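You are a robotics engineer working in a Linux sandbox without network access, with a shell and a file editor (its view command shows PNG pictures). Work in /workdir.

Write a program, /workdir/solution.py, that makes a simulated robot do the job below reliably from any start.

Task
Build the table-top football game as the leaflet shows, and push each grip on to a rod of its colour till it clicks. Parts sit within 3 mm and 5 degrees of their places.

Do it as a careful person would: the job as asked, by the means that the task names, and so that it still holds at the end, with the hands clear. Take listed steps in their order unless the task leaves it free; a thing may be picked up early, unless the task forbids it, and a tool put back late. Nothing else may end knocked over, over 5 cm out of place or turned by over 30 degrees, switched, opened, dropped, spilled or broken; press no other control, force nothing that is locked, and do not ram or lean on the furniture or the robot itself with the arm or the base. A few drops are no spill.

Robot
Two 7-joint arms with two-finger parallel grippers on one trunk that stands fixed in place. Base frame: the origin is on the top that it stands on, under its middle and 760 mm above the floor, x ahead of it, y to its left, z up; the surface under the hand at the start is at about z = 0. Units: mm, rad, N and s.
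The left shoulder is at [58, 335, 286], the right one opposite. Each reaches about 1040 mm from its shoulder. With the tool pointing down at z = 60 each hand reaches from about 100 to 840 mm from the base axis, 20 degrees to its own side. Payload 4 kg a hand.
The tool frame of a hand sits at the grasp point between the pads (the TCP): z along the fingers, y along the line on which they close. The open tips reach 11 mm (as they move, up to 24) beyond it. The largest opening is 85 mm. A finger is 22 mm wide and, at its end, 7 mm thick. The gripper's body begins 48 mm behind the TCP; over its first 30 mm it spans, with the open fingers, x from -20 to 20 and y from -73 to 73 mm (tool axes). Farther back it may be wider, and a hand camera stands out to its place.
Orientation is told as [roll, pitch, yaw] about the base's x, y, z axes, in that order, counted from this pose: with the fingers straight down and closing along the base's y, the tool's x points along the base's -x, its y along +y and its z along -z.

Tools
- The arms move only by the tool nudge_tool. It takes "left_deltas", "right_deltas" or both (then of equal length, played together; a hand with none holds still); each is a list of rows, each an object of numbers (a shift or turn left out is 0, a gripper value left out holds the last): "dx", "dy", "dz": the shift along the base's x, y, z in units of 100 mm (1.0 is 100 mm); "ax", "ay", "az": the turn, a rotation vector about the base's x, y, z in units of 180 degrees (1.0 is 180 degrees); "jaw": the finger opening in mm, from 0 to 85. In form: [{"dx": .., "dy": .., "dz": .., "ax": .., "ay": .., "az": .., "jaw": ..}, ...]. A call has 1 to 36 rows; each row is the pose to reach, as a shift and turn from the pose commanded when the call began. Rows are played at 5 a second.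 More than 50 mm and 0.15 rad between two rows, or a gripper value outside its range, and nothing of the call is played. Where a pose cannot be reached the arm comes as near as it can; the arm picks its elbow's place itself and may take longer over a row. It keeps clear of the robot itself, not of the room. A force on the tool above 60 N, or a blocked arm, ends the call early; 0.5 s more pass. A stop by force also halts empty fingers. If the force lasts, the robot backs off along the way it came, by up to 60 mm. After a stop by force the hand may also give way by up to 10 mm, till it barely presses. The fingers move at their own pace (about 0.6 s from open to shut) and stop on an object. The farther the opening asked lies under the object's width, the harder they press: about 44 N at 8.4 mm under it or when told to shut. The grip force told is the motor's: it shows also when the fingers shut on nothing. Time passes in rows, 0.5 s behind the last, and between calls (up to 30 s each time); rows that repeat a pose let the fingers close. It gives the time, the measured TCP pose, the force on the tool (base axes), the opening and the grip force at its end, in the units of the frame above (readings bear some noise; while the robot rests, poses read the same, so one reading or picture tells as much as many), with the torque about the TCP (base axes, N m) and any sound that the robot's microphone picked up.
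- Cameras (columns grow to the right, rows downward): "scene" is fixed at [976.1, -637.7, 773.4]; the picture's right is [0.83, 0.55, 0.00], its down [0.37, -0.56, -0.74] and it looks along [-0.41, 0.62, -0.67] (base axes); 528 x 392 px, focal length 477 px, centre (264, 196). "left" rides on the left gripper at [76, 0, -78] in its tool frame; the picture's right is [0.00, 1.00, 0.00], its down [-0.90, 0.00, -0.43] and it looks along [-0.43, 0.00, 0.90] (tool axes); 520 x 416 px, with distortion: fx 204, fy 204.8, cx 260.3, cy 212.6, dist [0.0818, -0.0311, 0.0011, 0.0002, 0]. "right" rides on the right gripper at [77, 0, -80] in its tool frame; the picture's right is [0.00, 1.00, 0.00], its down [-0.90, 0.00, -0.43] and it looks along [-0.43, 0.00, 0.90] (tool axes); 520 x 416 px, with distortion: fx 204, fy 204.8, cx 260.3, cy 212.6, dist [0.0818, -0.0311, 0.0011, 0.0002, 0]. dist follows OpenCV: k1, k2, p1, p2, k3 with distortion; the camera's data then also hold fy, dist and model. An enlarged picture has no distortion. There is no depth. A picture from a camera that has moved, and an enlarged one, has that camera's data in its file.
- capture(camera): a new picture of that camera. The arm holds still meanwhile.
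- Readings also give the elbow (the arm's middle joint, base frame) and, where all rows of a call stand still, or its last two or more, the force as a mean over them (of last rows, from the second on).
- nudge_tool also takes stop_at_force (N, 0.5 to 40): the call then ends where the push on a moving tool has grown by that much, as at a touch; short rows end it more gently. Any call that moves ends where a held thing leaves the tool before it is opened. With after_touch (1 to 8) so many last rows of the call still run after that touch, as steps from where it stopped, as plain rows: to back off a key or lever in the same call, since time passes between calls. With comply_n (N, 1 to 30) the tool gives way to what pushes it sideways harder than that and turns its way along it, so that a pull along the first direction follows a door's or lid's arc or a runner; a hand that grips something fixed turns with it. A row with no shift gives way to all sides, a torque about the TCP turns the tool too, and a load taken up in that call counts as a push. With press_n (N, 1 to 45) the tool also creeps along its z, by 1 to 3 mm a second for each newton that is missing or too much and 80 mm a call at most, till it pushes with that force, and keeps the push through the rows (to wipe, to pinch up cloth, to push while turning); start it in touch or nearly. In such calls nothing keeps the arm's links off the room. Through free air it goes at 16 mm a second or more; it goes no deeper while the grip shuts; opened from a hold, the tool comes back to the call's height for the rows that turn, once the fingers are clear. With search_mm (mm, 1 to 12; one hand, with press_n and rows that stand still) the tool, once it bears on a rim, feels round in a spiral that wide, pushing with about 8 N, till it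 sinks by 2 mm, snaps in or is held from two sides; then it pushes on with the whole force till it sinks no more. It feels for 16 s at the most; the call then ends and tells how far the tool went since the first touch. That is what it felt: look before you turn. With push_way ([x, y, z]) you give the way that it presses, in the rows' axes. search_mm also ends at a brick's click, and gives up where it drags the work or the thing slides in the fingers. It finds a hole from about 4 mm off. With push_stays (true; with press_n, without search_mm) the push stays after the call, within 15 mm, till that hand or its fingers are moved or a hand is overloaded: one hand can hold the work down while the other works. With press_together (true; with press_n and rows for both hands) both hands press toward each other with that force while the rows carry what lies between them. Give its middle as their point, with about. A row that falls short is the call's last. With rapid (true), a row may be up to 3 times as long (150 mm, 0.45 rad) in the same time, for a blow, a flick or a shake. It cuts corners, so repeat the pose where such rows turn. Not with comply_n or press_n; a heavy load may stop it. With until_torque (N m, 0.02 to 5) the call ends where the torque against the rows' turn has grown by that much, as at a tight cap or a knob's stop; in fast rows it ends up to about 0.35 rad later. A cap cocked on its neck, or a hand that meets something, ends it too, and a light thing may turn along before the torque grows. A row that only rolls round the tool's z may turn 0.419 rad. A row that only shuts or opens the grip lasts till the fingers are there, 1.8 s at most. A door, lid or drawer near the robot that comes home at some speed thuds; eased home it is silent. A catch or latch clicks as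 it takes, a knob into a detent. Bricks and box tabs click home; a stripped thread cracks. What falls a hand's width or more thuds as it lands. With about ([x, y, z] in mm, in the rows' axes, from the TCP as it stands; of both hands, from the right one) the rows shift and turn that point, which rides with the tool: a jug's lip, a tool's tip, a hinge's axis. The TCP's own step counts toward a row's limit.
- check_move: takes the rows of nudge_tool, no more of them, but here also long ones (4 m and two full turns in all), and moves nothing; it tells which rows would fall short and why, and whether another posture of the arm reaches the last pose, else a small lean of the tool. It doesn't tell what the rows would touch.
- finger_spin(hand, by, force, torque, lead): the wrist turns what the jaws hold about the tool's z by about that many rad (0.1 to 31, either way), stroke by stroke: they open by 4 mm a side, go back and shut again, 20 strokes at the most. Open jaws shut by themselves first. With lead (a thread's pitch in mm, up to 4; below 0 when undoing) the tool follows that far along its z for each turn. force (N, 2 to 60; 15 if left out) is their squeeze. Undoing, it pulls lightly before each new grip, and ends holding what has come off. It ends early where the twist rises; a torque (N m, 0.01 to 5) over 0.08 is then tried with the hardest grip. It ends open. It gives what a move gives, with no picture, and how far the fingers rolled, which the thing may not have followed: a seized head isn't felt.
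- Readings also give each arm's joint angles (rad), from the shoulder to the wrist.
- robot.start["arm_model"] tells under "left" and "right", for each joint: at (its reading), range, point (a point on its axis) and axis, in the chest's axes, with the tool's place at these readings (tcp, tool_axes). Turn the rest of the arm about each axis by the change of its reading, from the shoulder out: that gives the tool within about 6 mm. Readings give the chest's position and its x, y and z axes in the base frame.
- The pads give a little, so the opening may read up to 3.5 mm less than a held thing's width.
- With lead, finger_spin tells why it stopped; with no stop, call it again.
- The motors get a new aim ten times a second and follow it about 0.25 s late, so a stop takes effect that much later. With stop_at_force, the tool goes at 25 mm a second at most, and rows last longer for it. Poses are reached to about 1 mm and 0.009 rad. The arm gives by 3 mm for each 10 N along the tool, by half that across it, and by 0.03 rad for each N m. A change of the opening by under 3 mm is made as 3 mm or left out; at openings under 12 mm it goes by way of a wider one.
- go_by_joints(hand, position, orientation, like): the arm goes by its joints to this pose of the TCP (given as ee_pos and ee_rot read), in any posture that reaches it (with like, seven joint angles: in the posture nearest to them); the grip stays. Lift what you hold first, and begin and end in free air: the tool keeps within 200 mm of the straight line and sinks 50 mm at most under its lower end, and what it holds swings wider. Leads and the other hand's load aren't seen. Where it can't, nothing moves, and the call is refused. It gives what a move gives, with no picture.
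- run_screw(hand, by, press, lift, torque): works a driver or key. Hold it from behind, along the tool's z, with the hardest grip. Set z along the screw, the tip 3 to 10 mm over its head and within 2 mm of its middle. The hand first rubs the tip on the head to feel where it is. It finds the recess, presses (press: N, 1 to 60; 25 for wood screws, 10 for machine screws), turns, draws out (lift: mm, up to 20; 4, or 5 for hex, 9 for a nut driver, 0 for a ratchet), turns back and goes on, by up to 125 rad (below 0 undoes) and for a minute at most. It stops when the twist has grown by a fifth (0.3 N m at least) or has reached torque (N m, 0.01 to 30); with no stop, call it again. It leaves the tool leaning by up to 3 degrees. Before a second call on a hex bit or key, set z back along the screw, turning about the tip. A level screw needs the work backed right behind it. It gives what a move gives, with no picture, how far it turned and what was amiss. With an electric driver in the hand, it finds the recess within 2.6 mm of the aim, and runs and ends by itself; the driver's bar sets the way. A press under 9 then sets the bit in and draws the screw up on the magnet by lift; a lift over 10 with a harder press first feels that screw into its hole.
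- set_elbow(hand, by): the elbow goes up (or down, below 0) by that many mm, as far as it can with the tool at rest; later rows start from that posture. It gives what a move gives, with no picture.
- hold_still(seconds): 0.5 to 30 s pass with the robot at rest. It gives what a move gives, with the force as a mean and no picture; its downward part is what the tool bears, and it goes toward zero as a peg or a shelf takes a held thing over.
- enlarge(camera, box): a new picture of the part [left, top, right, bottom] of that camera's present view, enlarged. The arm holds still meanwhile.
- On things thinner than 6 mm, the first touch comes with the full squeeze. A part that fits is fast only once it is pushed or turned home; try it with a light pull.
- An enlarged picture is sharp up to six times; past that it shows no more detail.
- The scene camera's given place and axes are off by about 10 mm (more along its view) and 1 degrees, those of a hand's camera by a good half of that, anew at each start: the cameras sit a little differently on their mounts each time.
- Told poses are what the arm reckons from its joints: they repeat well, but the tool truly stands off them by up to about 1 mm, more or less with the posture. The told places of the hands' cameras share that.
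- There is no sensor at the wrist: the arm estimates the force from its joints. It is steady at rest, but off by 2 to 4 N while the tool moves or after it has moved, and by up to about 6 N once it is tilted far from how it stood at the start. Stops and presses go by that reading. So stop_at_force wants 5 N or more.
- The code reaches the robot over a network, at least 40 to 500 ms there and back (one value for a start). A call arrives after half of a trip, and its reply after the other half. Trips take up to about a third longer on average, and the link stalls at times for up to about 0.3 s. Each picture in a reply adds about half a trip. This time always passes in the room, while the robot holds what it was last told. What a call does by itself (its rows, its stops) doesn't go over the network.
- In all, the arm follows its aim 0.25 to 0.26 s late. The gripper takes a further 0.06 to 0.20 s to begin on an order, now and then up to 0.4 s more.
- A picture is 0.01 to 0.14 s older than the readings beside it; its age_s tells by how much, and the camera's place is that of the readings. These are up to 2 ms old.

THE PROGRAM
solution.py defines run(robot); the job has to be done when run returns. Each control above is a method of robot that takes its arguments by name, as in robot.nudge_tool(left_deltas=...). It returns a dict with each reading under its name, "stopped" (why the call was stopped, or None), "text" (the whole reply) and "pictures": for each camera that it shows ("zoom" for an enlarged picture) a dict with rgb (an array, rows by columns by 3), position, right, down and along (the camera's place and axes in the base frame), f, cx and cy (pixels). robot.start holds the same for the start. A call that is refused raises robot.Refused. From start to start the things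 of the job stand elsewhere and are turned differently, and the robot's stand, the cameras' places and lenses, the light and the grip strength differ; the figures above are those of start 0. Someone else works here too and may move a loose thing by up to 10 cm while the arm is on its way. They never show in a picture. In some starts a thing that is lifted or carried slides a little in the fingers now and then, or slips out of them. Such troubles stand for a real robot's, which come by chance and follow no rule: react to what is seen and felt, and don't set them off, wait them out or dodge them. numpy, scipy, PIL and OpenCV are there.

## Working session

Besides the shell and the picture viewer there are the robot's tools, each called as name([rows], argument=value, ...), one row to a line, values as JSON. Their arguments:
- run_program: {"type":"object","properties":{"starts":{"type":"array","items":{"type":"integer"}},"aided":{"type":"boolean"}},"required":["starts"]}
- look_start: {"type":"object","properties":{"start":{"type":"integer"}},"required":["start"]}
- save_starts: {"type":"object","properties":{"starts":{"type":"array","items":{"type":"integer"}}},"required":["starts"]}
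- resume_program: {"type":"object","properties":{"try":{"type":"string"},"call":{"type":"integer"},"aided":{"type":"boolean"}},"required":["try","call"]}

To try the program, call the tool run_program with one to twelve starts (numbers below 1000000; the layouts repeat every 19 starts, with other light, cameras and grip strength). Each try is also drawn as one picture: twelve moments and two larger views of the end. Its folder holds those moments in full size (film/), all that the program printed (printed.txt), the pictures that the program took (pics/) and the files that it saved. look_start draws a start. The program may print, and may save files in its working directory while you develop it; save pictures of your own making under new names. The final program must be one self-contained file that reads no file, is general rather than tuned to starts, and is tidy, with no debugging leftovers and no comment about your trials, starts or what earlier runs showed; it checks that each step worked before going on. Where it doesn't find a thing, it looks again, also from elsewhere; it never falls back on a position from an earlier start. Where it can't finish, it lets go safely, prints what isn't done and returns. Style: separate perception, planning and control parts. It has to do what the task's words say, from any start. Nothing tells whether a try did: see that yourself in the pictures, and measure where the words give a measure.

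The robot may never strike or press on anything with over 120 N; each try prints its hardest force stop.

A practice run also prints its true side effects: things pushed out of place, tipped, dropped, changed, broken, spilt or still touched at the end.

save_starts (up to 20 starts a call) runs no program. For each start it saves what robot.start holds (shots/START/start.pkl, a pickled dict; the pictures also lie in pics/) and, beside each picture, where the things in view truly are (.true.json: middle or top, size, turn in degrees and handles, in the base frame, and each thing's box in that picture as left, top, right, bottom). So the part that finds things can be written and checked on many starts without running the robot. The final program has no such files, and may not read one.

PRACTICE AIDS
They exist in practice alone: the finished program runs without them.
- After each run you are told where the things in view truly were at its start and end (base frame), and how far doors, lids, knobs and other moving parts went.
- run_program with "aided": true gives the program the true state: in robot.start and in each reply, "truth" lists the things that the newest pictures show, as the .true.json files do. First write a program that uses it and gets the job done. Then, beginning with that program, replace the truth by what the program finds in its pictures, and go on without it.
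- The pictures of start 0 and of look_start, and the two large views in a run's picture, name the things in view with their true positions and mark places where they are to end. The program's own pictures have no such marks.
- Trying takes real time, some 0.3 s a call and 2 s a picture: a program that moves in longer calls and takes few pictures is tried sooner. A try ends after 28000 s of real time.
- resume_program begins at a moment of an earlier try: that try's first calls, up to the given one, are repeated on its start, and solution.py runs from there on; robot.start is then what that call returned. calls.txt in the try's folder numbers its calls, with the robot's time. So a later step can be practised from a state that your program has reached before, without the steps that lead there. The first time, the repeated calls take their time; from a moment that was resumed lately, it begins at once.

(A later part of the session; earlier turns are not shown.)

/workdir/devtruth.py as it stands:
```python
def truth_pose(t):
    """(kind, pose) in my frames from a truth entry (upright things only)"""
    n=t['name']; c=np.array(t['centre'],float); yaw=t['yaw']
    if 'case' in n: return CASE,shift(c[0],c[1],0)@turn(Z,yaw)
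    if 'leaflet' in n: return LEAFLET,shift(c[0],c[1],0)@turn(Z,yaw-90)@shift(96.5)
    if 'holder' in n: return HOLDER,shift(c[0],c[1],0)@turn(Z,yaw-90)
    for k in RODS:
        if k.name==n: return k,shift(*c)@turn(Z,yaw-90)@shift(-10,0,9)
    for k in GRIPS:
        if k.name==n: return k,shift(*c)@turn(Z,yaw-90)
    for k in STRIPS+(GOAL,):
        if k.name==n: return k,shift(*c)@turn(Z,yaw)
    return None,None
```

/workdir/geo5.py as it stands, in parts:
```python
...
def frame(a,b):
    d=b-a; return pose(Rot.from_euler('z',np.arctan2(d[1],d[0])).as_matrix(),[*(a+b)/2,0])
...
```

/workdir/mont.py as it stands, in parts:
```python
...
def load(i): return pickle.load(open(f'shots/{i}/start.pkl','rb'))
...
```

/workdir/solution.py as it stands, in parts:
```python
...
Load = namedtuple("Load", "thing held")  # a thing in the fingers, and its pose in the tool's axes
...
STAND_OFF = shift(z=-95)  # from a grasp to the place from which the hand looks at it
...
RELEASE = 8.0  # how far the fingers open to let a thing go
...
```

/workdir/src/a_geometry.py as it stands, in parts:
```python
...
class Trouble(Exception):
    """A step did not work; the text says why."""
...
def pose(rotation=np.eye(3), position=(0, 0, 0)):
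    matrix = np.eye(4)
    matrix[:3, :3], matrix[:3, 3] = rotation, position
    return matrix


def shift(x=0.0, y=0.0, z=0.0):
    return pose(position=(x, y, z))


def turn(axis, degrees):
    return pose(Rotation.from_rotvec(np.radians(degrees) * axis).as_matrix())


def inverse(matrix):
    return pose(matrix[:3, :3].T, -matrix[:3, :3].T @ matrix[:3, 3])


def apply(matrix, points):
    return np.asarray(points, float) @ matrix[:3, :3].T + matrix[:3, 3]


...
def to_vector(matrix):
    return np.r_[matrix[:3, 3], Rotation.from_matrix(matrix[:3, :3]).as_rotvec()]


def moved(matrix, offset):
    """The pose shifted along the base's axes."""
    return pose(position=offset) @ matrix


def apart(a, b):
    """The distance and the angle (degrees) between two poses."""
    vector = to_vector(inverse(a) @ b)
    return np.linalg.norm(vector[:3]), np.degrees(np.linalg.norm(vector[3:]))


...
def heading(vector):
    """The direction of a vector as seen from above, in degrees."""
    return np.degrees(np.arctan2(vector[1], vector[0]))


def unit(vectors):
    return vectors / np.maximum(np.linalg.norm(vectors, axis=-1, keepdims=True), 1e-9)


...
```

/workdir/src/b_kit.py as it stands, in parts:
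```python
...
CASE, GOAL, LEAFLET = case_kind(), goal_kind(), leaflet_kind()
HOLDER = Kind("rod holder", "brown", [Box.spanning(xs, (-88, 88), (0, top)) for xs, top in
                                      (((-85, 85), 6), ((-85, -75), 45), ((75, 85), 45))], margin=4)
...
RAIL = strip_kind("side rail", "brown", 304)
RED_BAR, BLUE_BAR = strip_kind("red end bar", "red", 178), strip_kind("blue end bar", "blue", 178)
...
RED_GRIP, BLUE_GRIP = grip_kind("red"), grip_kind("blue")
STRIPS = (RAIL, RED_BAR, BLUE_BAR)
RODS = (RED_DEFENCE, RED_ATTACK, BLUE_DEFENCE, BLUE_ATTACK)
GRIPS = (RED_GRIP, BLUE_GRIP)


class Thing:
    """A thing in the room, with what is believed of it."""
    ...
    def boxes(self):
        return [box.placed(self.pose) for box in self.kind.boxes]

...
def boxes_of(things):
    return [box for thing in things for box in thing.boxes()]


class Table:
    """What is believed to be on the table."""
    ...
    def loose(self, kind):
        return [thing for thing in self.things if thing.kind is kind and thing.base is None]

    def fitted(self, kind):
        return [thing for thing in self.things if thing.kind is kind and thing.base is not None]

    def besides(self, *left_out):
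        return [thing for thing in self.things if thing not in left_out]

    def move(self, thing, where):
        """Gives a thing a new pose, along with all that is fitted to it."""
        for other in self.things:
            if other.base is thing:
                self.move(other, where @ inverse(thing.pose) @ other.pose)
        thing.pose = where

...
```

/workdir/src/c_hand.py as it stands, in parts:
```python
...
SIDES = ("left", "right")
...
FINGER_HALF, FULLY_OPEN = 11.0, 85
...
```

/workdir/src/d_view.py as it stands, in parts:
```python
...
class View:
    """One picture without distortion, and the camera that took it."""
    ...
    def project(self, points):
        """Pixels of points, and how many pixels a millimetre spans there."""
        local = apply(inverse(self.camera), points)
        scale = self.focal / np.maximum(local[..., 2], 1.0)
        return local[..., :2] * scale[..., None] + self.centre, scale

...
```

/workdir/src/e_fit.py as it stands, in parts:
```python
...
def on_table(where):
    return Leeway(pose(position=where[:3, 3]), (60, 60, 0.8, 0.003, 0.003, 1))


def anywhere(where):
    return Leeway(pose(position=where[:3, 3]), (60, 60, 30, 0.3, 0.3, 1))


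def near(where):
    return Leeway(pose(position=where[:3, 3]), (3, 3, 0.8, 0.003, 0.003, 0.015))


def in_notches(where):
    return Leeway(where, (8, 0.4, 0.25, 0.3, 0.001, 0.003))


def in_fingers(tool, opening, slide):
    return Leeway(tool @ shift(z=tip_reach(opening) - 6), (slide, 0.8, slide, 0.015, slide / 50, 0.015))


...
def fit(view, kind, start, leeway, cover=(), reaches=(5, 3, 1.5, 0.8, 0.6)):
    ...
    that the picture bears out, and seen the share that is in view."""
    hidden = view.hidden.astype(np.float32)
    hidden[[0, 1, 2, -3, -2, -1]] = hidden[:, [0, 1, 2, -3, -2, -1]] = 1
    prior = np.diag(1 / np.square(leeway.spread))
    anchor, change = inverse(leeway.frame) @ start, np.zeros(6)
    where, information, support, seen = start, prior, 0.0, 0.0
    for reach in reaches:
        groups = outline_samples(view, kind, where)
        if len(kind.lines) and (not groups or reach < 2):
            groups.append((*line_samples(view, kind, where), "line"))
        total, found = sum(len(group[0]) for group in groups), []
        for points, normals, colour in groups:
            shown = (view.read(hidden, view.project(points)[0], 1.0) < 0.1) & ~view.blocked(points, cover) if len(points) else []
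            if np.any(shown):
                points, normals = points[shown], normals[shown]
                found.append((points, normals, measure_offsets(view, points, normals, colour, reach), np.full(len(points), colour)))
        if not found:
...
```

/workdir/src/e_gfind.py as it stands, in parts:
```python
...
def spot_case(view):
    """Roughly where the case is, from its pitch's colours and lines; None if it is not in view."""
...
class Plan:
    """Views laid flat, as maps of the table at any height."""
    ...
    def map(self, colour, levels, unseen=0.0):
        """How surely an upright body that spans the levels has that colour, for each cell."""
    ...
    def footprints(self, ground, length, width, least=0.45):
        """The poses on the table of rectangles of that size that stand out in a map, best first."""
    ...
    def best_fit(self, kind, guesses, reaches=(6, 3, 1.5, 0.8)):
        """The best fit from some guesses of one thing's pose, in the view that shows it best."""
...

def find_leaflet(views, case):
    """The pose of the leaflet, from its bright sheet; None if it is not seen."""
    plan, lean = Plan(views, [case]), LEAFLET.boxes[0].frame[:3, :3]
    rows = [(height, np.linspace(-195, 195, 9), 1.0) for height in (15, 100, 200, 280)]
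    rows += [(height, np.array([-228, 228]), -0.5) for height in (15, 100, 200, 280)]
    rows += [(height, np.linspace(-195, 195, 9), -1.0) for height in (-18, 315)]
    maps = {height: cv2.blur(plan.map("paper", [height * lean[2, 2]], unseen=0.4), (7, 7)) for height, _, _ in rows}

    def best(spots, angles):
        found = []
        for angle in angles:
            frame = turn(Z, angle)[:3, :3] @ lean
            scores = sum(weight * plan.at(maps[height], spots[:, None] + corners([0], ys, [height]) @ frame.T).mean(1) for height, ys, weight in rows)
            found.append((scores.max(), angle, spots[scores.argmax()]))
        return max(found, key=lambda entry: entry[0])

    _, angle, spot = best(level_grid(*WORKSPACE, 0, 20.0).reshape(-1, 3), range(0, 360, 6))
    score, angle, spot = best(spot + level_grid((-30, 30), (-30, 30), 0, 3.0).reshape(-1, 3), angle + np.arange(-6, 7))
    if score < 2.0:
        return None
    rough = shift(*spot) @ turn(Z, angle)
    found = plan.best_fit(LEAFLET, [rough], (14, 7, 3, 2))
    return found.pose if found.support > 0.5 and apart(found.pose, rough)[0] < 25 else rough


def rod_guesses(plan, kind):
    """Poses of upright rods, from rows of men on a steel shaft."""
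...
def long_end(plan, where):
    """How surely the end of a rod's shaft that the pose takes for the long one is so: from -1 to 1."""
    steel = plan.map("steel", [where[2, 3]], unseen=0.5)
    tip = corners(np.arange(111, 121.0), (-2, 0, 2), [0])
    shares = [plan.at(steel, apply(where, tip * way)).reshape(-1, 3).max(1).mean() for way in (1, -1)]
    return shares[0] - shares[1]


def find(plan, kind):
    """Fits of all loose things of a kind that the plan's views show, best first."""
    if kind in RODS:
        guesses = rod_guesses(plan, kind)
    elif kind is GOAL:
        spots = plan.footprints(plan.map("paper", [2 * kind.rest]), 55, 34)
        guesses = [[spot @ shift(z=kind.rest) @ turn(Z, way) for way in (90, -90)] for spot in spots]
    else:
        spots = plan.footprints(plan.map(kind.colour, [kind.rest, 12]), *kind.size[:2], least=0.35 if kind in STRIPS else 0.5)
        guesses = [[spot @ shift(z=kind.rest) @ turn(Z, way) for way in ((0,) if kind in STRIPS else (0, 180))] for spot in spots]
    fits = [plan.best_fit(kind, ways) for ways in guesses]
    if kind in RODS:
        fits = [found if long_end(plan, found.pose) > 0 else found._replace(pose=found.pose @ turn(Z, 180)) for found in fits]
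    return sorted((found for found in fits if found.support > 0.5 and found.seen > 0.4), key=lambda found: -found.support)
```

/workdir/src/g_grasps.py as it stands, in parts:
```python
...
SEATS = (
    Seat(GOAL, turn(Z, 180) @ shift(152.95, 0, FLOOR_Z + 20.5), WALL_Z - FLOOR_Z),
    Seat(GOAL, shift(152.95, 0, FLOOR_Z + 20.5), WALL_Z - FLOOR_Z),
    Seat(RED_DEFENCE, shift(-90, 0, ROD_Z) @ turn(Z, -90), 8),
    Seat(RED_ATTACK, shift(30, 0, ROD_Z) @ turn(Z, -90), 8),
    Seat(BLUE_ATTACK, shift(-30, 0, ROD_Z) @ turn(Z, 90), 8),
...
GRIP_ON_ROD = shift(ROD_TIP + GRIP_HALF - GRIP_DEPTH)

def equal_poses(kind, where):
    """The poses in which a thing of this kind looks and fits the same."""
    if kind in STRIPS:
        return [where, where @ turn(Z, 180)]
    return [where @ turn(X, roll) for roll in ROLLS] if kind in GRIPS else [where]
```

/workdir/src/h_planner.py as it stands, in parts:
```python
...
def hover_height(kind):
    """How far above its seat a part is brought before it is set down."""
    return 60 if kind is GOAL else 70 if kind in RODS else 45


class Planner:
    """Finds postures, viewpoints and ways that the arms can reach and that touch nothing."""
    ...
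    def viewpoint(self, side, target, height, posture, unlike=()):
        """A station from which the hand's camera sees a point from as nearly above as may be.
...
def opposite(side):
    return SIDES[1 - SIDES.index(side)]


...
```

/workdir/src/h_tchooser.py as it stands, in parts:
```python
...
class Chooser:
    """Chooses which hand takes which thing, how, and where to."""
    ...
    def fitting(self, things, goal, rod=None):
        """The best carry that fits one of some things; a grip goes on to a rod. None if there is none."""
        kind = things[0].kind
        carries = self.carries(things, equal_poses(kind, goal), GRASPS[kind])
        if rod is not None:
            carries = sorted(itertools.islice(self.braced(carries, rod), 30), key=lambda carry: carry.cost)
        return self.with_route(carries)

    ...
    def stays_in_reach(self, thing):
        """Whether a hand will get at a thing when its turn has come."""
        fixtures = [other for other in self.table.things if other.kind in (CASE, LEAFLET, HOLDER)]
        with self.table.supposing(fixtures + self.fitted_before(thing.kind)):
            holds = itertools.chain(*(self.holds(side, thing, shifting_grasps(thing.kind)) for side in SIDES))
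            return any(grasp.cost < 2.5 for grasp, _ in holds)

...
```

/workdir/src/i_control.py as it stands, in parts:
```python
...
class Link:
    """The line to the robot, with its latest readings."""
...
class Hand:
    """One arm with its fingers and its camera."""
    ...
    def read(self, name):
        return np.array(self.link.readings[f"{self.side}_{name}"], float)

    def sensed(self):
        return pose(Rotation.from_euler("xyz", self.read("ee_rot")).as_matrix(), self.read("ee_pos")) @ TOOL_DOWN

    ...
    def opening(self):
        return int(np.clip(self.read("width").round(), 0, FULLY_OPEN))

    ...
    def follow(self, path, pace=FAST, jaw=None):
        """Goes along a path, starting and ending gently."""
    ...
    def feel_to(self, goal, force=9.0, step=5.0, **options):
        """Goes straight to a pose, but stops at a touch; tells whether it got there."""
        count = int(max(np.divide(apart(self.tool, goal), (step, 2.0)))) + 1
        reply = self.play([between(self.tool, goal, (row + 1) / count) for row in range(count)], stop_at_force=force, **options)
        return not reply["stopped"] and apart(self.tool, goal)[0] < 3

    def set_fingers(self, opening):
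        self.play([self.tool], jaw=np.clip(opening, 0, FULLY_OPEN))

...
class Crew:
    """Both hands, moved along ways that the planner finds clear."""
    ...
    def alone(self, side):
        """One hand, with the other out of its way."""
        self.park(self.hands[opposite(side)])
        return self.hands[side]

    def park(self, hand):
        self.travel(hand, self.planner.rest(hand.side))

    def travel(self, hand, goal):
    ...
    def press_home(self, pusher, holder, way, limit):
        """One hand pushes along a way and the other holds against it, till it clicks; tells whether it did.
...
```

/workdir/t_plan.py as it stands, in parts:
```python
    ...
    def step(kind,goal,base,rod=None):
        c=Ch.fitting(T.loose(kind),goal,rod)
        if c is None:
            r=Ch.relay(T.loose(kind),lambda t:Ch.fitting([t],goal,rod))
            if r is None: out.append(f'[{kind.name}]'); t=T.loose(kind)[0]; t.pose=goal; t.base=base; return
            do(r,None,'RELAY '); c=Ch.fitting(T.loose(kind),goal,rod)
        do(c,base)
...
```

View /workdir/v/a.png

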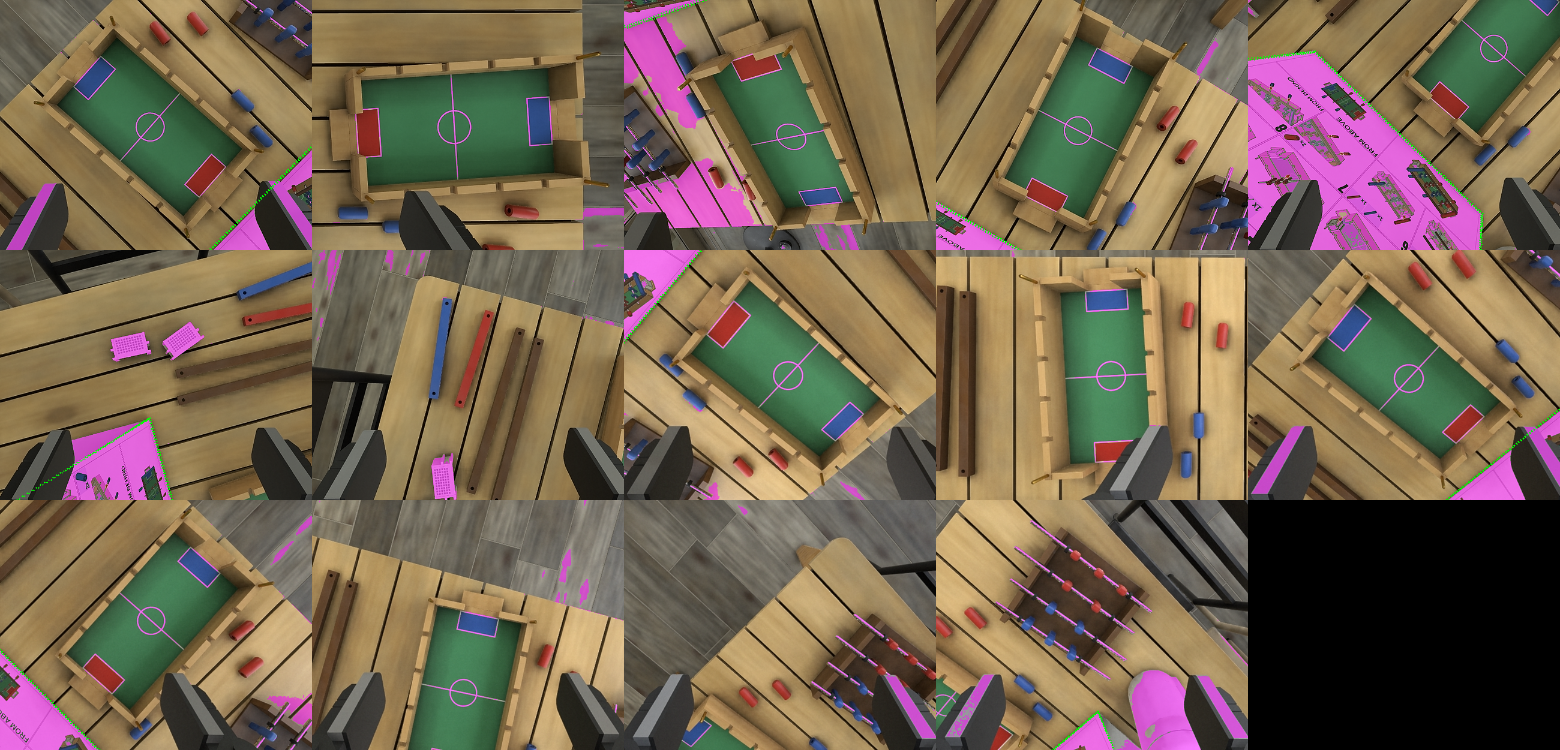

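```bash
cd /workdir; export OMP_NUM_THREADS=1
python3 - <<'E'
p='src/e_fit.py'; s=open(p).read()
s=s.replace("if len(kind.lines) and (not groups or reach < 2):","if len(kind.lines) and (not groups or reach < 2 < view.project(where[:3, 3])[1]):")
open(p,'w').write(s)
p='src/e_gfind.py'; s=open(p).read()
s=s.replace('''def find_leaflet(views, case):
    """The pose of the leaflet, from its bright sheet; None if it is not seen."""
    plan, lean = Plan(views, [case]), LEAFLET.boxes[0].frame[:3, :3]
''','''def leaflet_poses(plan):
    """The pose of the leaflet, from its bright sheet, as a list that is empty if it is not seen."""
    lean = LEAFLET.boxes[0].frame[:3, :3]
''')
s=s.replace('''    if score < 2.0:
        return None
''','''    if score < 1.8:
        return []
''')
s=s.replace("return found.pose if found.support > 0.5 and apart(found.pose, rough)[0] < 25 else rough","return [found.pose if found.support > 0.5 and apart(found.pose, rough)[0] < 25 else rough]")
i=s.index('def find(plan, kind)')
s=s[:i]+'''def find(plan, kind):
    """The poses of all loose things of a kind that the plan's views show, the surest first."""
    if kind is LEAFLET:
        return leaflet_poses(plan)
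    if kind in RODS:
        guesses = rod_guesses(plan, kind)
    else:
        if kind is GOAL:
            spots, ways = plan.footprints(plan.map("paper", [2 * kind.rest]), 55, 34), (90, -90)
        elif kind is HOLDER:
            spots, ways = plan.footprints(plan.map(kind.colour, [3], unseen=0.5), 174, 174), (0, 90)
        else:
            spots = plan.footprints(plan.map(kind.colour, [kind.rest, 12]), *kind.size[:2], least=0.35 if kind in STRIPS else 0.5)
            ways = (0,)
        guesses = [[spot @ shift(z=kind.rest) @ turn(Z, way) for way in ways] for spot in spots]
    poses = []
    for found in sorted((plan.best_fit(kind, ways) for ways in guesses), key=lambda found: -found.support):
        if found.support > 0.45 and found.seen > 0.4 and all(apart(found.pose, other)[0] > 12 for other in poses):
            poses.append(found.pose @ turn(Z, 180 * (kind in RODS and long_end(plan, found.pose) < 0)))
    return poses


def take_stock(views, known, wanted):
    """The things that views show besides the known ones: of each wanted kind, up to so many."""
    things = []
    for kind, count in wanted.items():
        if count:
            things += [Thing(kind, where) for where in find(Plan(views, known + things), kind)[:count]]
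    return things


'''
open(p,'w').write(s)
p='src/b_kit.py'; s=open(p).read()
s=s.replace('''GRIPS = (RED_GRIP, BLUE_GRIP)
''','''GRIPS = (RED_GRIP, BLUE_GRIP)
STOCK = {LEAFLET: 1, **dict.fromkeys(RODS, 1), HOLDER: 1, GOAL: 2, RAIL: 2, RED_BAR: 1, BLUE_BAR: 1, RED_GRIP: 2, BLUE_GRIP: 2}
''')
open(p,'w').write(s)
E
cat > src/j_lookout.py <<'E'
class Lookout:
    """Takes the cameras where they are needed, and keeps the beliefs about the table true to what they see."""

    HEIGHT, CEILING = 450, 275  # of a camera that surveys; above all that stands on the table
    # What each hand surveys, from the case: away from the robot and to the left; the second round fills in.
    ROUNDS = ({"left": ((-240, 60), (-130, 330), (110, 330)), "right": ((130, 0), (100, -290), (-150, -290), (-240, -60))},
              {"left": ((0, 0), (220, 130), (0, 470), (-300, 330)), "right": ((0, -130), (220, -200), (0, -470), (-300, -330))})

    def __init__(self, crew):
        self.crew, self.planner, self.table = crew, crew.planner, crew.planner.table

    @contextlib.contextmanager
    def aloft(self):
        """For a while, the hands stay above anything that may stand on the table."""
        for hand in self.crew.hands.values():
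            self.crew.park(hand)
        self.planner.ceiling = self.CEILING
        try:
            yield
        finally:
            self.planner.ceiling = 0.0

    def look_down(self, side, target, radius=280, height=HEIGHT):
        hand = self.crew.alone(side)
        self.crew.travel(hand, self.planner.viewpoint(side, target, height, hand.station().posture))
        return hand.look(target[None], radius)

    def seek_case(self):
        """Roughly where the case is: by the fixed camera, or else by those on the hands."""
        where = spot_case(View(self.crew.link.call("capture", camera="scene")["pictures"]["scene"]))
        for side, spot in itertools.product(SIDES, ((500, 0), (400, 350), (150, 500))):
            if where is None:
                where = spot_case(self.look_down(side, np.array([spot[0], spot[1] if side == "left" else -spot[1], 0.0]), 600))
        if where is None:
            raise Trouble("the case is not to be seen")
        return where

    def calibrate(self, side, case):
        """Measures how a hand's camera sits on its mount; gives the pose of the case."""
        hand, tools, views, fits = self.crew.alone(side), [], [], []
        for _ in range(9):
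            station = self.planner.viewpoint(side, case[:3, 3], self.HEIGHT, hand.station().posture, tools)
            tools.append(station.tool)
            self.crew.travel(hand, station)
            view = hand.look(apply(case, CASE.points), 20)
            rough = spot_case(view)
            found = None if rough is None else fit(view, CASE, rough, anywhere(rough), reaches=(8, 4, 2, 1, 0.8))
            if found and found.support > 0.7 and found.seen > 0.4:
                views, fits, case = views[-3:] + [view], fits[-3:] + [found], levelled(found.pose, 0)
                if len(views) == 4:
                    correction, case, miss = solve_mount(views, fits)
                    if miss < 4:
                        hand.correction = correction
                        return case
        raise Trouble(f"the {side} camera's views of the case do not agree")

    def survey(self):
        """Finds the case and all loose things afresh."""
        with self.aloft():
            where = self.seek_case()
            for side, hand in self.crew.hands.items():
                if hand.correction is None:
                    where = self.calibrate(side, where)
            self.table.case = self.table.case or Thing(CASE, where)
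            built = [self.table.case] + [thing for thing in self.table.things if thing.base is not None]
            self.refind_case(self.look_down("right", where[:3, 3], 200))
            wanted = {kind: count - len(self.table.fitted(kind)) for kind, count in STOCK.items()}
            middle, views = self.table.case.pose[:3, 3], []
            for spots in self.ROUNDS:
                for side, spot in [(side, spot) for side in SIDES[::-1] for spot in spots[side]]:
                    with contextlib.suppress(Trouble):
                        views.append(self.look_down(side, middle + apply(turn(Z, heading(middle)), (*spot, 0))))
                found = take_stock(views, built, wanted)
                missing = [kind.name for kind, count in wanted.items() if sum(thing.kind is kind for thing in found) < count]
                if not missing:
                    break
            self.table.things = built + found
            points = np.vstack([thing.points() for thing in self.table.things + self.planner.stands])
            self.table.outline = cv2.convexHull(points[:, :2].astype(np.float32))
            if missing:
                raise Trouble("not found: " + ", ".join(missing))

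    def refind_case(self, view):
        """Finds the case anywhere in a view."""
        case, rough = self.table.case, spot_case(view)
        if rough is not None:
            self.table.move(case, rough)
            found = fit(view, CASE, rough, on_table(rough), boxes_of(self.table.besides(case)), (8, 4, 2, 1, 0.8))
        if rough is None or found.support < 0.6:
            raise Trouble("the case is not where it was")
        self.table.move(case, found.pose)

    def cover(self, *left_out):
        """The boxes of all that may hide a thing, with each load where its hand is now."""
        for hand in self.crew.hands.values():
            if hand.load:
                hand.load.thing.pose = hand.tool @ hand.load.held
        return boxes_of(self.table.besides(*left_out))

    def check_case(self, hand):
        """Measures the case anew from where a hand is."""
        case = self.table.case
        view = hand.look(apply(case.pose, CASE.lines.reshape(-1, 3)))
        found = fit(view, CASE, case.pose, near(case.pose), self.cover(case))
        if found.support < 0.7:
            raise Trouble("the case is not where it was")
        self.table.move(case, found.pose)

    def check_loose(self, hand, thing):
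        """Measures a loose thing anew from where a hand is; tells whether it lies as it was thought to."""
        view, before = hand.look(thing.points(), 15), thing.pose
        starts = [before @ turn(Z, way) for way in ((0, 180) if thing.kind in GRIPS + (GOAL,) else (0,))]
        found = max((fit(view, thing.kind, start, on_table(start), self.cover(thing)) for start in starts), key=lambda found: found.support)
        if found.support < 0.5 or found.seen < 0.25:
            raise Trouble(f"the {thing.kind.name} is not where it was")
        thing.pose = found.pose
        distance, angle = apart(before, found.pose)
        return distance < 8 and angle < 6

    def check_load(self, hand):
        """Measures how the thing that a hand holds sits in its fingers."""
        thing = hand.load.thing
        view = hand.look(apply(hand.tool @ hand.load.held, thing.kind.points), 8)
        start, cover = hand.tool @ hand.load.held, self.cover() and ()
        snug = fit(view, thing.kind, start, in_fingers(hand.tool, hand.opening(), 0.8), cover, (2, 1, 0.6, 0.5))
        slid = fit(view, thing.kind, start, in_fingers(hand.tool, hand.opening(), 15), cover, (8, 5, 3, 1.5, 0.8, 0.5))
        found = slid if slid.support > snug.support + 0.12 else snug
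        if found.support < 0.45:
            raise Trouble(f"the {thing.kind.name} does not sit in the fingers as it should")
        hand.load = hand.load._replace(held=inverse(hand.tool) @ found.pose)

    def check_rod(self, hand, rod):
        """Measures how far a rod in the case has slid and rolled from its seat; gives both, in mm and degrees."""
        self.check_case(hand)
        seat = self.table.case.pose @ seat_of(rod.kind).pose
        start = seat @ shift(apply(inverse(seat), rod.pose[:3, 3])[0])
        view = hand.look(rod.points(), 6)
        found = fit(view, rod.kind, start, in_notches(start), self.cover(rod))
        if found.support < 0.4:
            raise Trouble(f"the {rod.kind.name} is not in its notches")
        slide, _, _, roll, _, _ = to_vector(inverse(seat) @ found.pose)
        self.table.move(rod, found.pose @ turn(X, -np.degrees(roll)))
        return slide, np.degrees(roll)

    def check_fitted(self, hand, thing):
        """Makes sure that a part sits where it was put."""
        view = hand.look(thing.points(), 8)
        found = fit(view, thing.kind, thing.pose, near(thing.pose), self.cover(thing))
        distance, angle = apart(found.pose, thing.pose)
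        if found.support < 0.45 or distance > 2.5 or angle > 4:
            raise Trouble(f"the {thing.kind.name} does not sit in its place")


E
cat > src/k_builder.py <<'E'
# ======================================================================================
# The job
# ======================================================================================

class Builder:
    """Goes through the leaflet's steps, checks each, and tries again where one goes wrong."""

    TRIES = 5

    def __init__(self, robot):
        link, self.table = Link(robot), Table()
        self.planner = Planner(robot.start, self.table)
        self.chooser, self.crew = Chooser(self.planner), Crew(link, self.planner)
        self.lookout = Lookout(self.crew)
        self.in_doubt = True  # whether the table has to be surveyed before the next step

    def steps(self):
        """The steps of the job: what each is called, and what does it."""
        steps = [("making room round the case", self.make_room)]
        steps += [(f"fitting the {seat.kind.name}", functools.partial(self.fit_part, seat)) for seat in SEATS]
        steps += [(f"pushing a grip on to the {kind.name}", functools.partial(self.fit_grip, kind)) for kind in RODS]
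        return steps

    def build(self):
        """Does the job, and gives the names of the steps that are not done."""
        for hand in self.crew.hands.values():
            hand.follow([moved(hand.tool, (0, 0, max(0, 370 - hand.tool[2, 3])))])
        steps = self.steps()
        while steps and self.insist(*steps[0]):
            steps.pop(0)
        with contextlib.suppress(Trouble):
            self.free_hands()
            for hand in self.crew.hands.values():
                self.crew.park(hand)
        return [name for name, _ in steps]

    def insist(self, name, step):
        """Tries a step till it has worked; tells whether it did."""
        for _ in range(self.TRIES):
            try:
                if self.in_doubt:
                    self.free_hands()
                    self.lookout.survey()
                    self.in_doubt = False
                step()
                return True
            except Trouble as trouble:
                print(f"While {name}: {trouble}.")
                self.in_doubt = True
        return False

    # ---- Taking and leaving ------------------------------------------------------------

    def take(self, choose):
        """Picks up the thing of the carry that a function chooses; gives the hand and the carry."""
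        for _ in range(4):
            carry = choose()
            hand, thing, grasp = self.crew.alone(carry.side), carry.thing, carry.grasp
            self.crew.travel(hand, self.planner.station(hand.side, thing.pose @ grasp.tool @ STAND_OFF))
            if self.lookout.check_loose(hand, thing):
                self.grasp(hand, thing, grasp, 4 if thing.kind is GOAL else 10)
                hand.load = Load(thing, inverse(grasp.tool), grasp.width, thing.pose)
                hand.follow([moved(hand.tool, (0, 0, hover_height(thing.kind)))], hand.SLOW)
                return hand, carry
        raise Trouble(f"the {thing.kind.name} keeps changing its place")

    def grasp(self, hand, thing, grasp, squeeze):
        """Brings the fingers round a thing and shuts them on it."""
        if hand.feel_to(thing.pose @ grasp.tool, jaw=grasp.opening):
            hand.set_fingers(grasp.width - squeeze)
            if abs(hand.read("width") - grasp.width + 0.3) < 1.3:
                return
        self.let_go(hand, grasp.opening)
        raise Trouble(f"the fingers did not get hold of the {thing.kind.name}")

    def let_go(self, hand, opening):
        """Opens the fingers, and backs off."""
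        hand.set_fingers(opening)
        hand.load = None
        hand.follow([hand.tool @ STAND_OFF], (20, 5))
        hand.set_fingers(FULLY_OPEN)

    def hover(self, hand, goal):
        """Brings a hand's load above a pose."""
        above = moved(goal, (0, 0, hover_height(hand.load.thing.kind)))
        self.crew.travel(hand, self.planner.station(hand.side, above @ inverse(hand.load.held)))

    def lower(self, hand, goal, depth):
        """Sets a hand's load down, feeling its way for the last stretch; tells whether it got there."""
        aim = goal @ inverse(hand.load.held)
        hand.follow([moved(aim, (0, 0, depth + 8))], hand.SLOW)
        hand.feel_to(moved(aim, (0, 0, -0.7)), step=4)
        if hand.sensed()[2, 3] < aim[2, 3] + 2:
            hand.load.thing.pose = goal
            return True
        hand.follow([moved(hand.tool, (0, 0, hover_height(hand.load.thing.kind) - hand.tool[2, 3] + aim[2, 3]))], hand.SLOW)
        return False

    def put_down(self, hand, place):
        """Leaves a hand's load at a free place."""
        self.hover(hand, place)
        self.lookout.check_load(hand)
        if not self.lower(hand, place, 10):
            raise Trouble(f"there is something under the {hand.load.thing.kind.name}")
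        self.let_go(hand, hand.load.width + RELEASE)

    def free_hands(self):
        """Puts whatever the hands hold back where it lay."""
        for hand in self.crew.hands.values():
            if hand.load and hand.read("width") < hand.load.width - 3:
                hand.load = None
            if hand.load:
                self.put_down(hand, hand.load.origin)
            elif hand.opening() < FULLY_OPEN - 5:
                self.let_go(hand, hand.opening() + RELEASE)

    def shift_thing(self, choose):
        hand, carry = self.take(choose)
        self.put_down(hand, carry.goal)

    def take_for(self, kind, goal, rod=None):
        """Picks up a part in such a way that it can be fitted, by way of another place if need be."""
        def direct():
            return self.chooser.fitting(self.table.loose(kind), goal, rod)

        def relay():
            carry = self.chooser.relay(self.table.loose(kind), lambda thing: self.chooser.fitting([thing], goal, rod))
            if carry is None:
                raise Trouble(f"no hand can bring the {kind.name} to its place")
            return carry

        for _ in range(3):
            hand, carry = self.take(lambda: direct() or relay())
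            if apart(carry.goal, goal)[0] < 1:
                return hand, carry
            self.put_down(hand, carry.goal)
        raise Trouble(f"no hand can bring the {kind.name} to its place")

    # ---- The steps ---------------------------------------------------------------------

    def make_room(self):
        """Moves the parts that would be out of reach under the rods' ends."""
        for thing in [thing for kind in STRIPS + GRIPS for thing in self.table.loose(kind)]:
            if not self.chooser.stays_in_reach(thing) and self.chooser.relay([thing], self.chooser.stays_in_reach):
                self.shift_thing(lambda: self.chooser.relay([thing], self.chooser.stays_in_reach))

    def fit_part(self, seat):
        """Sets a part into the case."""
        case = self.table.case
        hand, carry = self.take_for(seat.kind, case.pose @ seat.pose)
        local = inverse(case.pose) @ carry.goal
        self.hover(hand, carry.goal)
        for _ in range(3):
            self.lookout.check_load(hand)
            self.lookout.check_case(hand)
            if self.lower(hand, case.pose @ local, seat.depth):
                self.let_go(hand, carry.grasp.width + RELEASE)
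                self.lookout.check_fitted(hand, carry.thing)
                carry.thing.base = case
                return
        raise Trouble(f"the {seat.kind.name} does not go down into its place")

    def fit_grip(self, kind):
        """Pushes a grip on to a rod while the other hand holds the rod's short end."""
        rod = self.table.fitted(kind)[0]
        pusher, carry = self.take_for(RED_GRIP if kind.colour == "red" else BLUE_GRIP, rod.pose @ GRIP_ON_ROD, rod)
        holder, grip, local = self.crew.hands[opposite(pusher.side)], carry.thing, inverse(rod.pose) @ carry.goal

        def aim(back):
            return rod.pose @ shift(back) @ local @ inverse(pusher.load.held)

        self.hover(pusher, rod.pose @ shift(32) @ local)
        pusher.follow([aim(32)], pusher.SLOW)
        self.crew.travel(holder, self.planner.station(holder.side, rod.pose @ carry.brace.tool @ STAND_OFF))
        self.lookout.check_rod(holder, rod)
        self.grasp(holder, rod, carry.brace, 6)
        try:
            self.lookout.check_rod(pusher, rod)
            self.lookout.check_load(pusher)
            pusher.follow([aim(23)], pusher.SLOW)
            clicked = self.crew.press_home(pusher, holder, -rod.pose[:3, 0], 46)
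        finally:
            self.let_go(holder, carry.brace.opening)
        if not clicked:
            pusher.feel_to(aim(32), force=20)
            raise Trouble("the grip did not click")
        pusher.load, grip.pose, grip.base = None, rod.pose @ local, rod
        slide, roll = self.lookout.check_rod(pusher, rod)
        pusher.feel_to(rod.pose @ shift(-slide) @ turn(X, -roll) @ inverse(rod.pose) @ pusher.tool)
        self.table.move(rod, rod.pose @ shift(-slide))
        self.let_go(pusher, carry.grasp.width + RELEASE)
        self.lookout.check_rod(pusher, rod)


def run(robot):
    left_undone = Builder(robot).build()
    print("Not done: " + "; ".join(left_undone) + "." if left_undone else "The game is built.")
E
python3 - <<'E'
p='/workdir/src/a_geometry.py'; s=open(p).read()
s=s.replace('''def unit(vectors)''','''def levelled(matrix, z):
    """The upright pose at that height that is most like a pose."""
    return shift(*matrix[:2, 3], z) @ turn(Z, heading(matrix[:3, 0]))


def unit(vectors)''')
open(p,'w').write(s)
p='/workdir/src/g_grasps.py'; s=open(p).read()
s=s.replace('''def equal_poses''','''def seat_of(kind):
    return next(seat for seat in SEATS if seat.kind is kind)


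def equal_poses''')
open(p,'w').write(s)
E
cat > dev_rec.py <<'E'


# ---- development only: recording ----
import pickle as _pickle, traceback as _tb, sys as _sys, time as _time
np.set_printoptions(precision=2, suppress=True, linewidth=220)
KINDS = {k.name: k for k in (CASE,) + tuple(STOCK)}
class Recorder:
    def __init__(s, robot):
        s._r = robot; s.start = robot.start; s.Refused = robot.Refused; s.log = []; s.meta = {}; s.fits = []; s.seen = {}; s.note(robot.start)
    def note(s, reply):
        if reply.get('truth'):
            s.newest = reply['truth']
            for t in s.newest: s.seen[t['name'], tuple(t['centre'])] = t
    newest = []
    def __getattr__(s, name):
        def call(**kw):
            try: reply = getattr(s._r, name)(**kw)
            except s.Refused as e:
                s.log.append((name, kw, str(e))); print('   [%d] REFUSED' % len(s.log), name, str(e)[:150]); raise
            slim = dict(reply)
            if name in ('enlarge', 'capture'):
                slim['pictures'] = {k: {**p, 'rgb': cv2.imencode('.png', np.ascontiguousarray(p['rgb']))[1].tobytes()} for k, p in slim['pictures'].items()}
            else: slim.pop('pictures', None)
            s.log.append((name, kw, slim)); s.note(reply)
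            extra = [l for l in reply['text'].split('\n') if l.strip() and not l.startswith(('time', 'left_', 'right_', 'chest', 'truth', 'Pic', 'pic', 'left joints allow', 'right joints allow'))]
            if reply['stopped'] or (extra and name not in ('enlarge', 'capture', 'set_elbow')): print('   [%d %s]' % (len(s.log), name), reply['stopped'], '|', ' / '.join(extra)[:200])
            return reply
        return call
    def save(s):
        if not hasattr(s._r, 'replaying') or s._r.replaying is not True: _pickle.dump(dict(start=s.start, log=s.log, meta=s.meta, fits=s.fits), open('rec.pkl', 'wb'))
def terr(kind, p, truth=None):
    c = [(t, truth_pose(t)[1]) for t in (REC.newest if truth is None else truth) if truth_pose(t)[0] is kind]
    if not c: return '(?)'
    e, t = min(c, key=lambda t: np.linalg.norm(t[1][:3, 3] - p[:3, 3])); d = inverse(t) @ p; a = heading(d[:3, 0])
    if kind in STRIPS + (HOLDER,): a = (a + 90) % 180 - 90
    return '(%.1f %.1f %.1f|%.1f%s)' % (*d[:3, 3], a, '' if e['tilt'] in (0, 90) else ' tilt %s' % e['tilt'])
def _hooks():
    global fit, solve_mount, take_stock
    fit0, look0, mount0, stock0, insist0, take0, lower0, press0 = fit, Hand.look, solve_mount, take_stock, Builder.insist, Builder.take, Builder.lower, Crew.press_home
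    def fit(view, kind, start, leeway, cover=(), reaches=(5, 3, 1.5, 0.8, 0.6)):
        f = fit0(view, kind, start, leeway, cover, reaches); fr = _sys._getframe(1)
        while fr.f_code.co_name.startswith('<'): fr = fr.f_back
        who = fr.f_code.co_name
        if who != 'best_fit':
            REC.fits.append(dict(call=getattr(view, 'call', 0), who=who, kind=kind.name, start=start, leeway=tuple(leeway), cover=[tuple(b) for b in cover], reaches=reaches, pose=f.pose, support=f.support, seen=f.seen))
            if who != 'calibrate' or f.support < 0.9: print('  %3d %-12s %-16s s%.2f v%.2f d%s err%s' % (getattr(view, 'call', 0), who, kind.name, f.support, f.seen, (to_vector(inverse(start) @ f.pose) * [1, 1, 1, 57.3, 57.3, 57.3]).round(1), terr(kind, f.pose)))
        return f
    def look(h, *a, **k):
        v = look0(h, *a, **k); v.call = len(REC.log); fr = _sys._getframe(1)
        REC.meta[v.call] = dict(tag=fr.f_code.co_name, side=h.side, opening=h.opening(), correction=h.correction); return v
    def solve_mount(v, f):
        r = mount0(v, f); print('  mount', to_vector(r[0]) * [1, 1, 1, 1e3, 1e3, 1e3], 'miss %.1f' % r[2], terr(CASE, r[1])); return r
    def take_stock(views, known, wanted):
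        L = stock0(views, known, wanted); T = [t for v in views for t in REC.log[v.call - 1][2].get('truth', [])]
        REC.meta['stock', len(REC.log)] = dict(calls=[v.call for v in views], known=[(t.kind.name, t.pose) for t in known], wanted={k.name: n for k, n in wanted.items()})
        print('  stock', ' '.join(t.kind.name.replace(' ', '')[:7] + terr(t.kind, t.pose, T) for t in L)); return L
    def insist(b, name, step):
        print('==', name, 'call', len(REC.log), 't %.0f' % b.crew.link.readings['time']); return insist0(b, name, step)
    def take(b, choose):
        h, c = take0(b, choose); print('  took', h.side, 'cost %.1f lean %.0f open +%.0f width %.1f' % (c.cost, np.degrees(np.arccos(min(1, -h.tool[2, 2]))), c.grasp.opening - c.grasp.width, h.read('width')), 'to', c.goal[:3, 3].round()); return h, c
    def lower(b, h, goal, depth):
        aim = goal @ inverse(h.load.held); r = lower0(b, h, goal, depth); print('  lower', r, (h.sensed() - aim)[:3, 3], h.read('ft_force')); return r
    def press(c, p, h, way, limit):
        n = len(REC.log); r = press0(c, p, h, way, limit)
        print('  press', r, ' '.join('%.0f' % (-np.dot(x[2][p.side + '_ft_force'], way)) for x in REC.log[n:])); return r
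    Hand.look, Builder.insist, Builder.take, Builder.lower, Crew.press_home = look, insist, take, lower, press
_hooks(); _run0 = run
def run(robot):
    global REC
    REC = Recorder(robot); t0 = _time.process_time()
    try: _run0(REC)
    except Exception: print(_tb.format_exc()[-1500:])
    print('calls', len(REC.log), 'cpu %.0f' % (_time.process_time() - t0))
    REC.save()
E
./build.sh devtruth.py dev_rec.py
```

```text
1859 solution.py
```

run_program(starts=[0], aided=true)

```text
start 0: the program ran to its end; ended at 553 s after 206 calls; force stops 0; side effects: none; picture: runs/017_start0/film.png
truly, at the start (base frame, mm): football game case middle [525.0, 25.0, 41.0], turned 90.0 degrees; red defence rod middle [443.0, -338.0, 34.0], turned 96.0 degrees; blue attack rod middle [414.0, -251.0, 34.0], turned -84.0 degrees; red attack rod middle [447.0, -383.0, 34.0], turned 96.0 degrees; blue defence rod middle [419.0, -295.0, 34.0], turned -84.0 degrees; goal middle [334.0, 385.0, 21.0], turned 104.0 degrees; side rail middle [684.0, 91.0, 6.0], turned -74.0 degrees; red end bar middle [599.0, 367.0, 6.0], turned 174.0 degrees; goal middle [438.0, 404.0, 21.0], turned 79.0 degrees; side rail middle [530.0, 311.0, 6.0], turned 178.0 degrees; blue end bar middle [607.0, 428.0, 6.0], turned -171.0 degrees; red grip middle [700.0, -101.0, 8.0], turned 97.0 degrees; blue grip middle [403.0, -161.0, 8.0], turned -83.0 degrees; red grip middle [668.0, -196.0, 8.0], turned 80.0 degrees; blue grip middle [371.0, -40.0, 8.0], turned -79.0 degrees; rod holder middle [431.0, -317.0, 23.0], turned 96.0 degrees
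truly, at the end (base frame, mm): football game case middle [525.0, 25.0, 41.0], turned 90.0 degrees; red defence rod middle [443.0, -338.0, 34.0], turned 96.0 degrees; blue attack rod middle [414.0, -251.0, 34.0], turned -84.0 degrees; red attack rod middle [447.0, -383.0, 34.0], turned 96.0 degrees; blue defence rod middle [419.0, -295.0, 34.0], turned -84.0 degrees; goal middle [334.0, 385.0, 21.0], turned 104.0 degrees; side rail middle [684.0, 91.0, 6.0], turned -74.0 degrees; red end bar middle [599.0, 367.0, 6.0], turned 174.0 degrees; goal middle [438.0, 404.0, 21.0], turned 79.0 degrees; side rail middle [530.0, 311.0, 6.0], turned 178.0 degrees; blue end bar middle [607.0, 428.0, 6.0], turned -171.0 degrees; red grip middle [700.0, -101.0, 8.0], turned 97.0 degrees; blue grip middle [403.0, -161.0, 8.0], turned -83.0 degrees; red grip middle [668.0, -196.0, 8.0], turned 80.0 degrees; blue grip middle [371.0, -40.0, 8.0], turned -79.0 degrees
ot found: rod holder.
  135 refind_case  case             s1.00 v1.00 d[ 0.1  0.6 -0.   0.   0.  -1. ] err(1.2 -0.4 -0.0|0.0)
  stock leaflet(-0.4 -3.3 0.0|1.0) reddefe(0.5 -0.5 0.0|-0.4) redatta(1.1 1.0 -0.1|-1.3) bluedef(-0.2 0.7 0.0|-0.3) blueatt(-0.8 -0.3 -0.0|-0.4) goal(0.9 -1.1 -0.2|0.5) goal(-0.2 -0.7 -0.3|-0.1) siderai(-1.3 -0.7 -0.2|-0.2) siderai(-0.5 0.7 -0.0|0.3) redendb(-0.5 -0.6 -0.0|0.6) blueend(-0.6 -0.4 -0.2|0.1) redgrip(0.8 0.9 0.1|-0.8) redgrip(0.4 1.3 -0.0|-179.6) bluegri(-1.8 -0.0 -0.0|-179.8) bluegri(-1.4 -0.5 0.0|-179.2)
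  stock leaflet(2.7 8.4 -4.0|0.3) reddefe(0.5 -0.5 0.0|-0.4) redatta(0.8 -0.5 0.0|-0.3) bluedef(-0.2 0.7 -0.0|-0.3) blueatt(-0.8 -0.3 -0.0|-0.4) goal(0.7 -0.9 -0.5|0.3) goal(0.4 -0.5 -0.3|0.0) siderai(-1.3 -0.7 -0.2|-0.2) siderai(-0.5 0.7 -0.0|0.3) redendb(-0.9 -0.7 -0.1|0.5) blueend(-0.9 -0.4 -0.1|0.1) redgrip(0.8 0.9 0.1|-0.8) redgrip(0.4 1.2 0.0|-179.5) bluegri(-1.8 -0.0 -0.0|-179.8) bluegri(-1.4 -0.5 0.0|-179.2)
While making room round the case: not found: rod holder.
  172 refind_case  case             s1.00 v1.00 d[ 0.1  0.4  0.   0.   0.1 -1. ] err(1.1 -0.5 0.0|-0.0)
  stock leaflet(-0.5 -0.3 0.0|1.0) reddefe(0.7 -0.5 0.0|-0.4) redatta(1.0 0.6 -0.1|-1.2) bluedef(-0.2 0.7 -0.0|-0.3) blueatt(-0.9 -0.2 -0.1|-0.4) goal(-0.2 -0.6 -0.2|-0.2) goal(0.9 -1.0 -0.3|0.5) siderai(-1.5 -0.9 -0.2|-0.2) siderai(-0.4 0.8 -0.1|0.3) redendb(-0.7 -0.7 -0.0|0.6) blueend(-0.8 -0.5 -0.1|0.1) redgrip(0.6 0.6 0.1|-0.6) redgrip(0.1 1.0 0.1|-179.6) bluegri(-1.4 0.0 0.0|179.7) bluegri(-1.5 -0.2 0.0|-179.9)
  stock leaflet(2.5 8.8 -4.0|0.3) reddefe(0.7 -0.5 0.0|-0.4) redatta(0.9 -0.5 -0.0|-0.3) bluedef(-0.2 0.7 -0.0|-0.3) blueatt(-0.9 -0.2 -0.0|-0.4) goal(0.7 -0.7 -0.5|0.4) goal(0.4 -0.7 -0.3|0.1) siderai(-1.5 -0.9 -0.2|-0.2) siderai(-0.4 0.8 -0.1|0.3) redendb(-0.8 -0.7 -0.2|0.5) blueend(-0.8 -0.5 -0.0|0.1) redgrip(0.6 0.6 0.1|-0.6) redgrip(0.1 1.0 0.1|-179.6) bluegri(-1.5 -0.1 0.1|-179.8) bluegri(-1.5 -0.2 0.0|-179.9)
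While making room round the case: not found: rod holder.
Not done: making room round the case; fitting the goal; fitting the goal; fitting the red defence rod; fitting the red attack rod; fitting the blue attack rod; fitting the blue defence rod; fitting the side rail; fitting the side rail; fitting the blue end bar; fitting the red end bar; pushing a grip on to the red defence rod; pushing a grip on to the red attack rod; pushing a grip on to the blue defence rod; pushing a grip on to the blue attack rod.
calls 206 cpu 153
```

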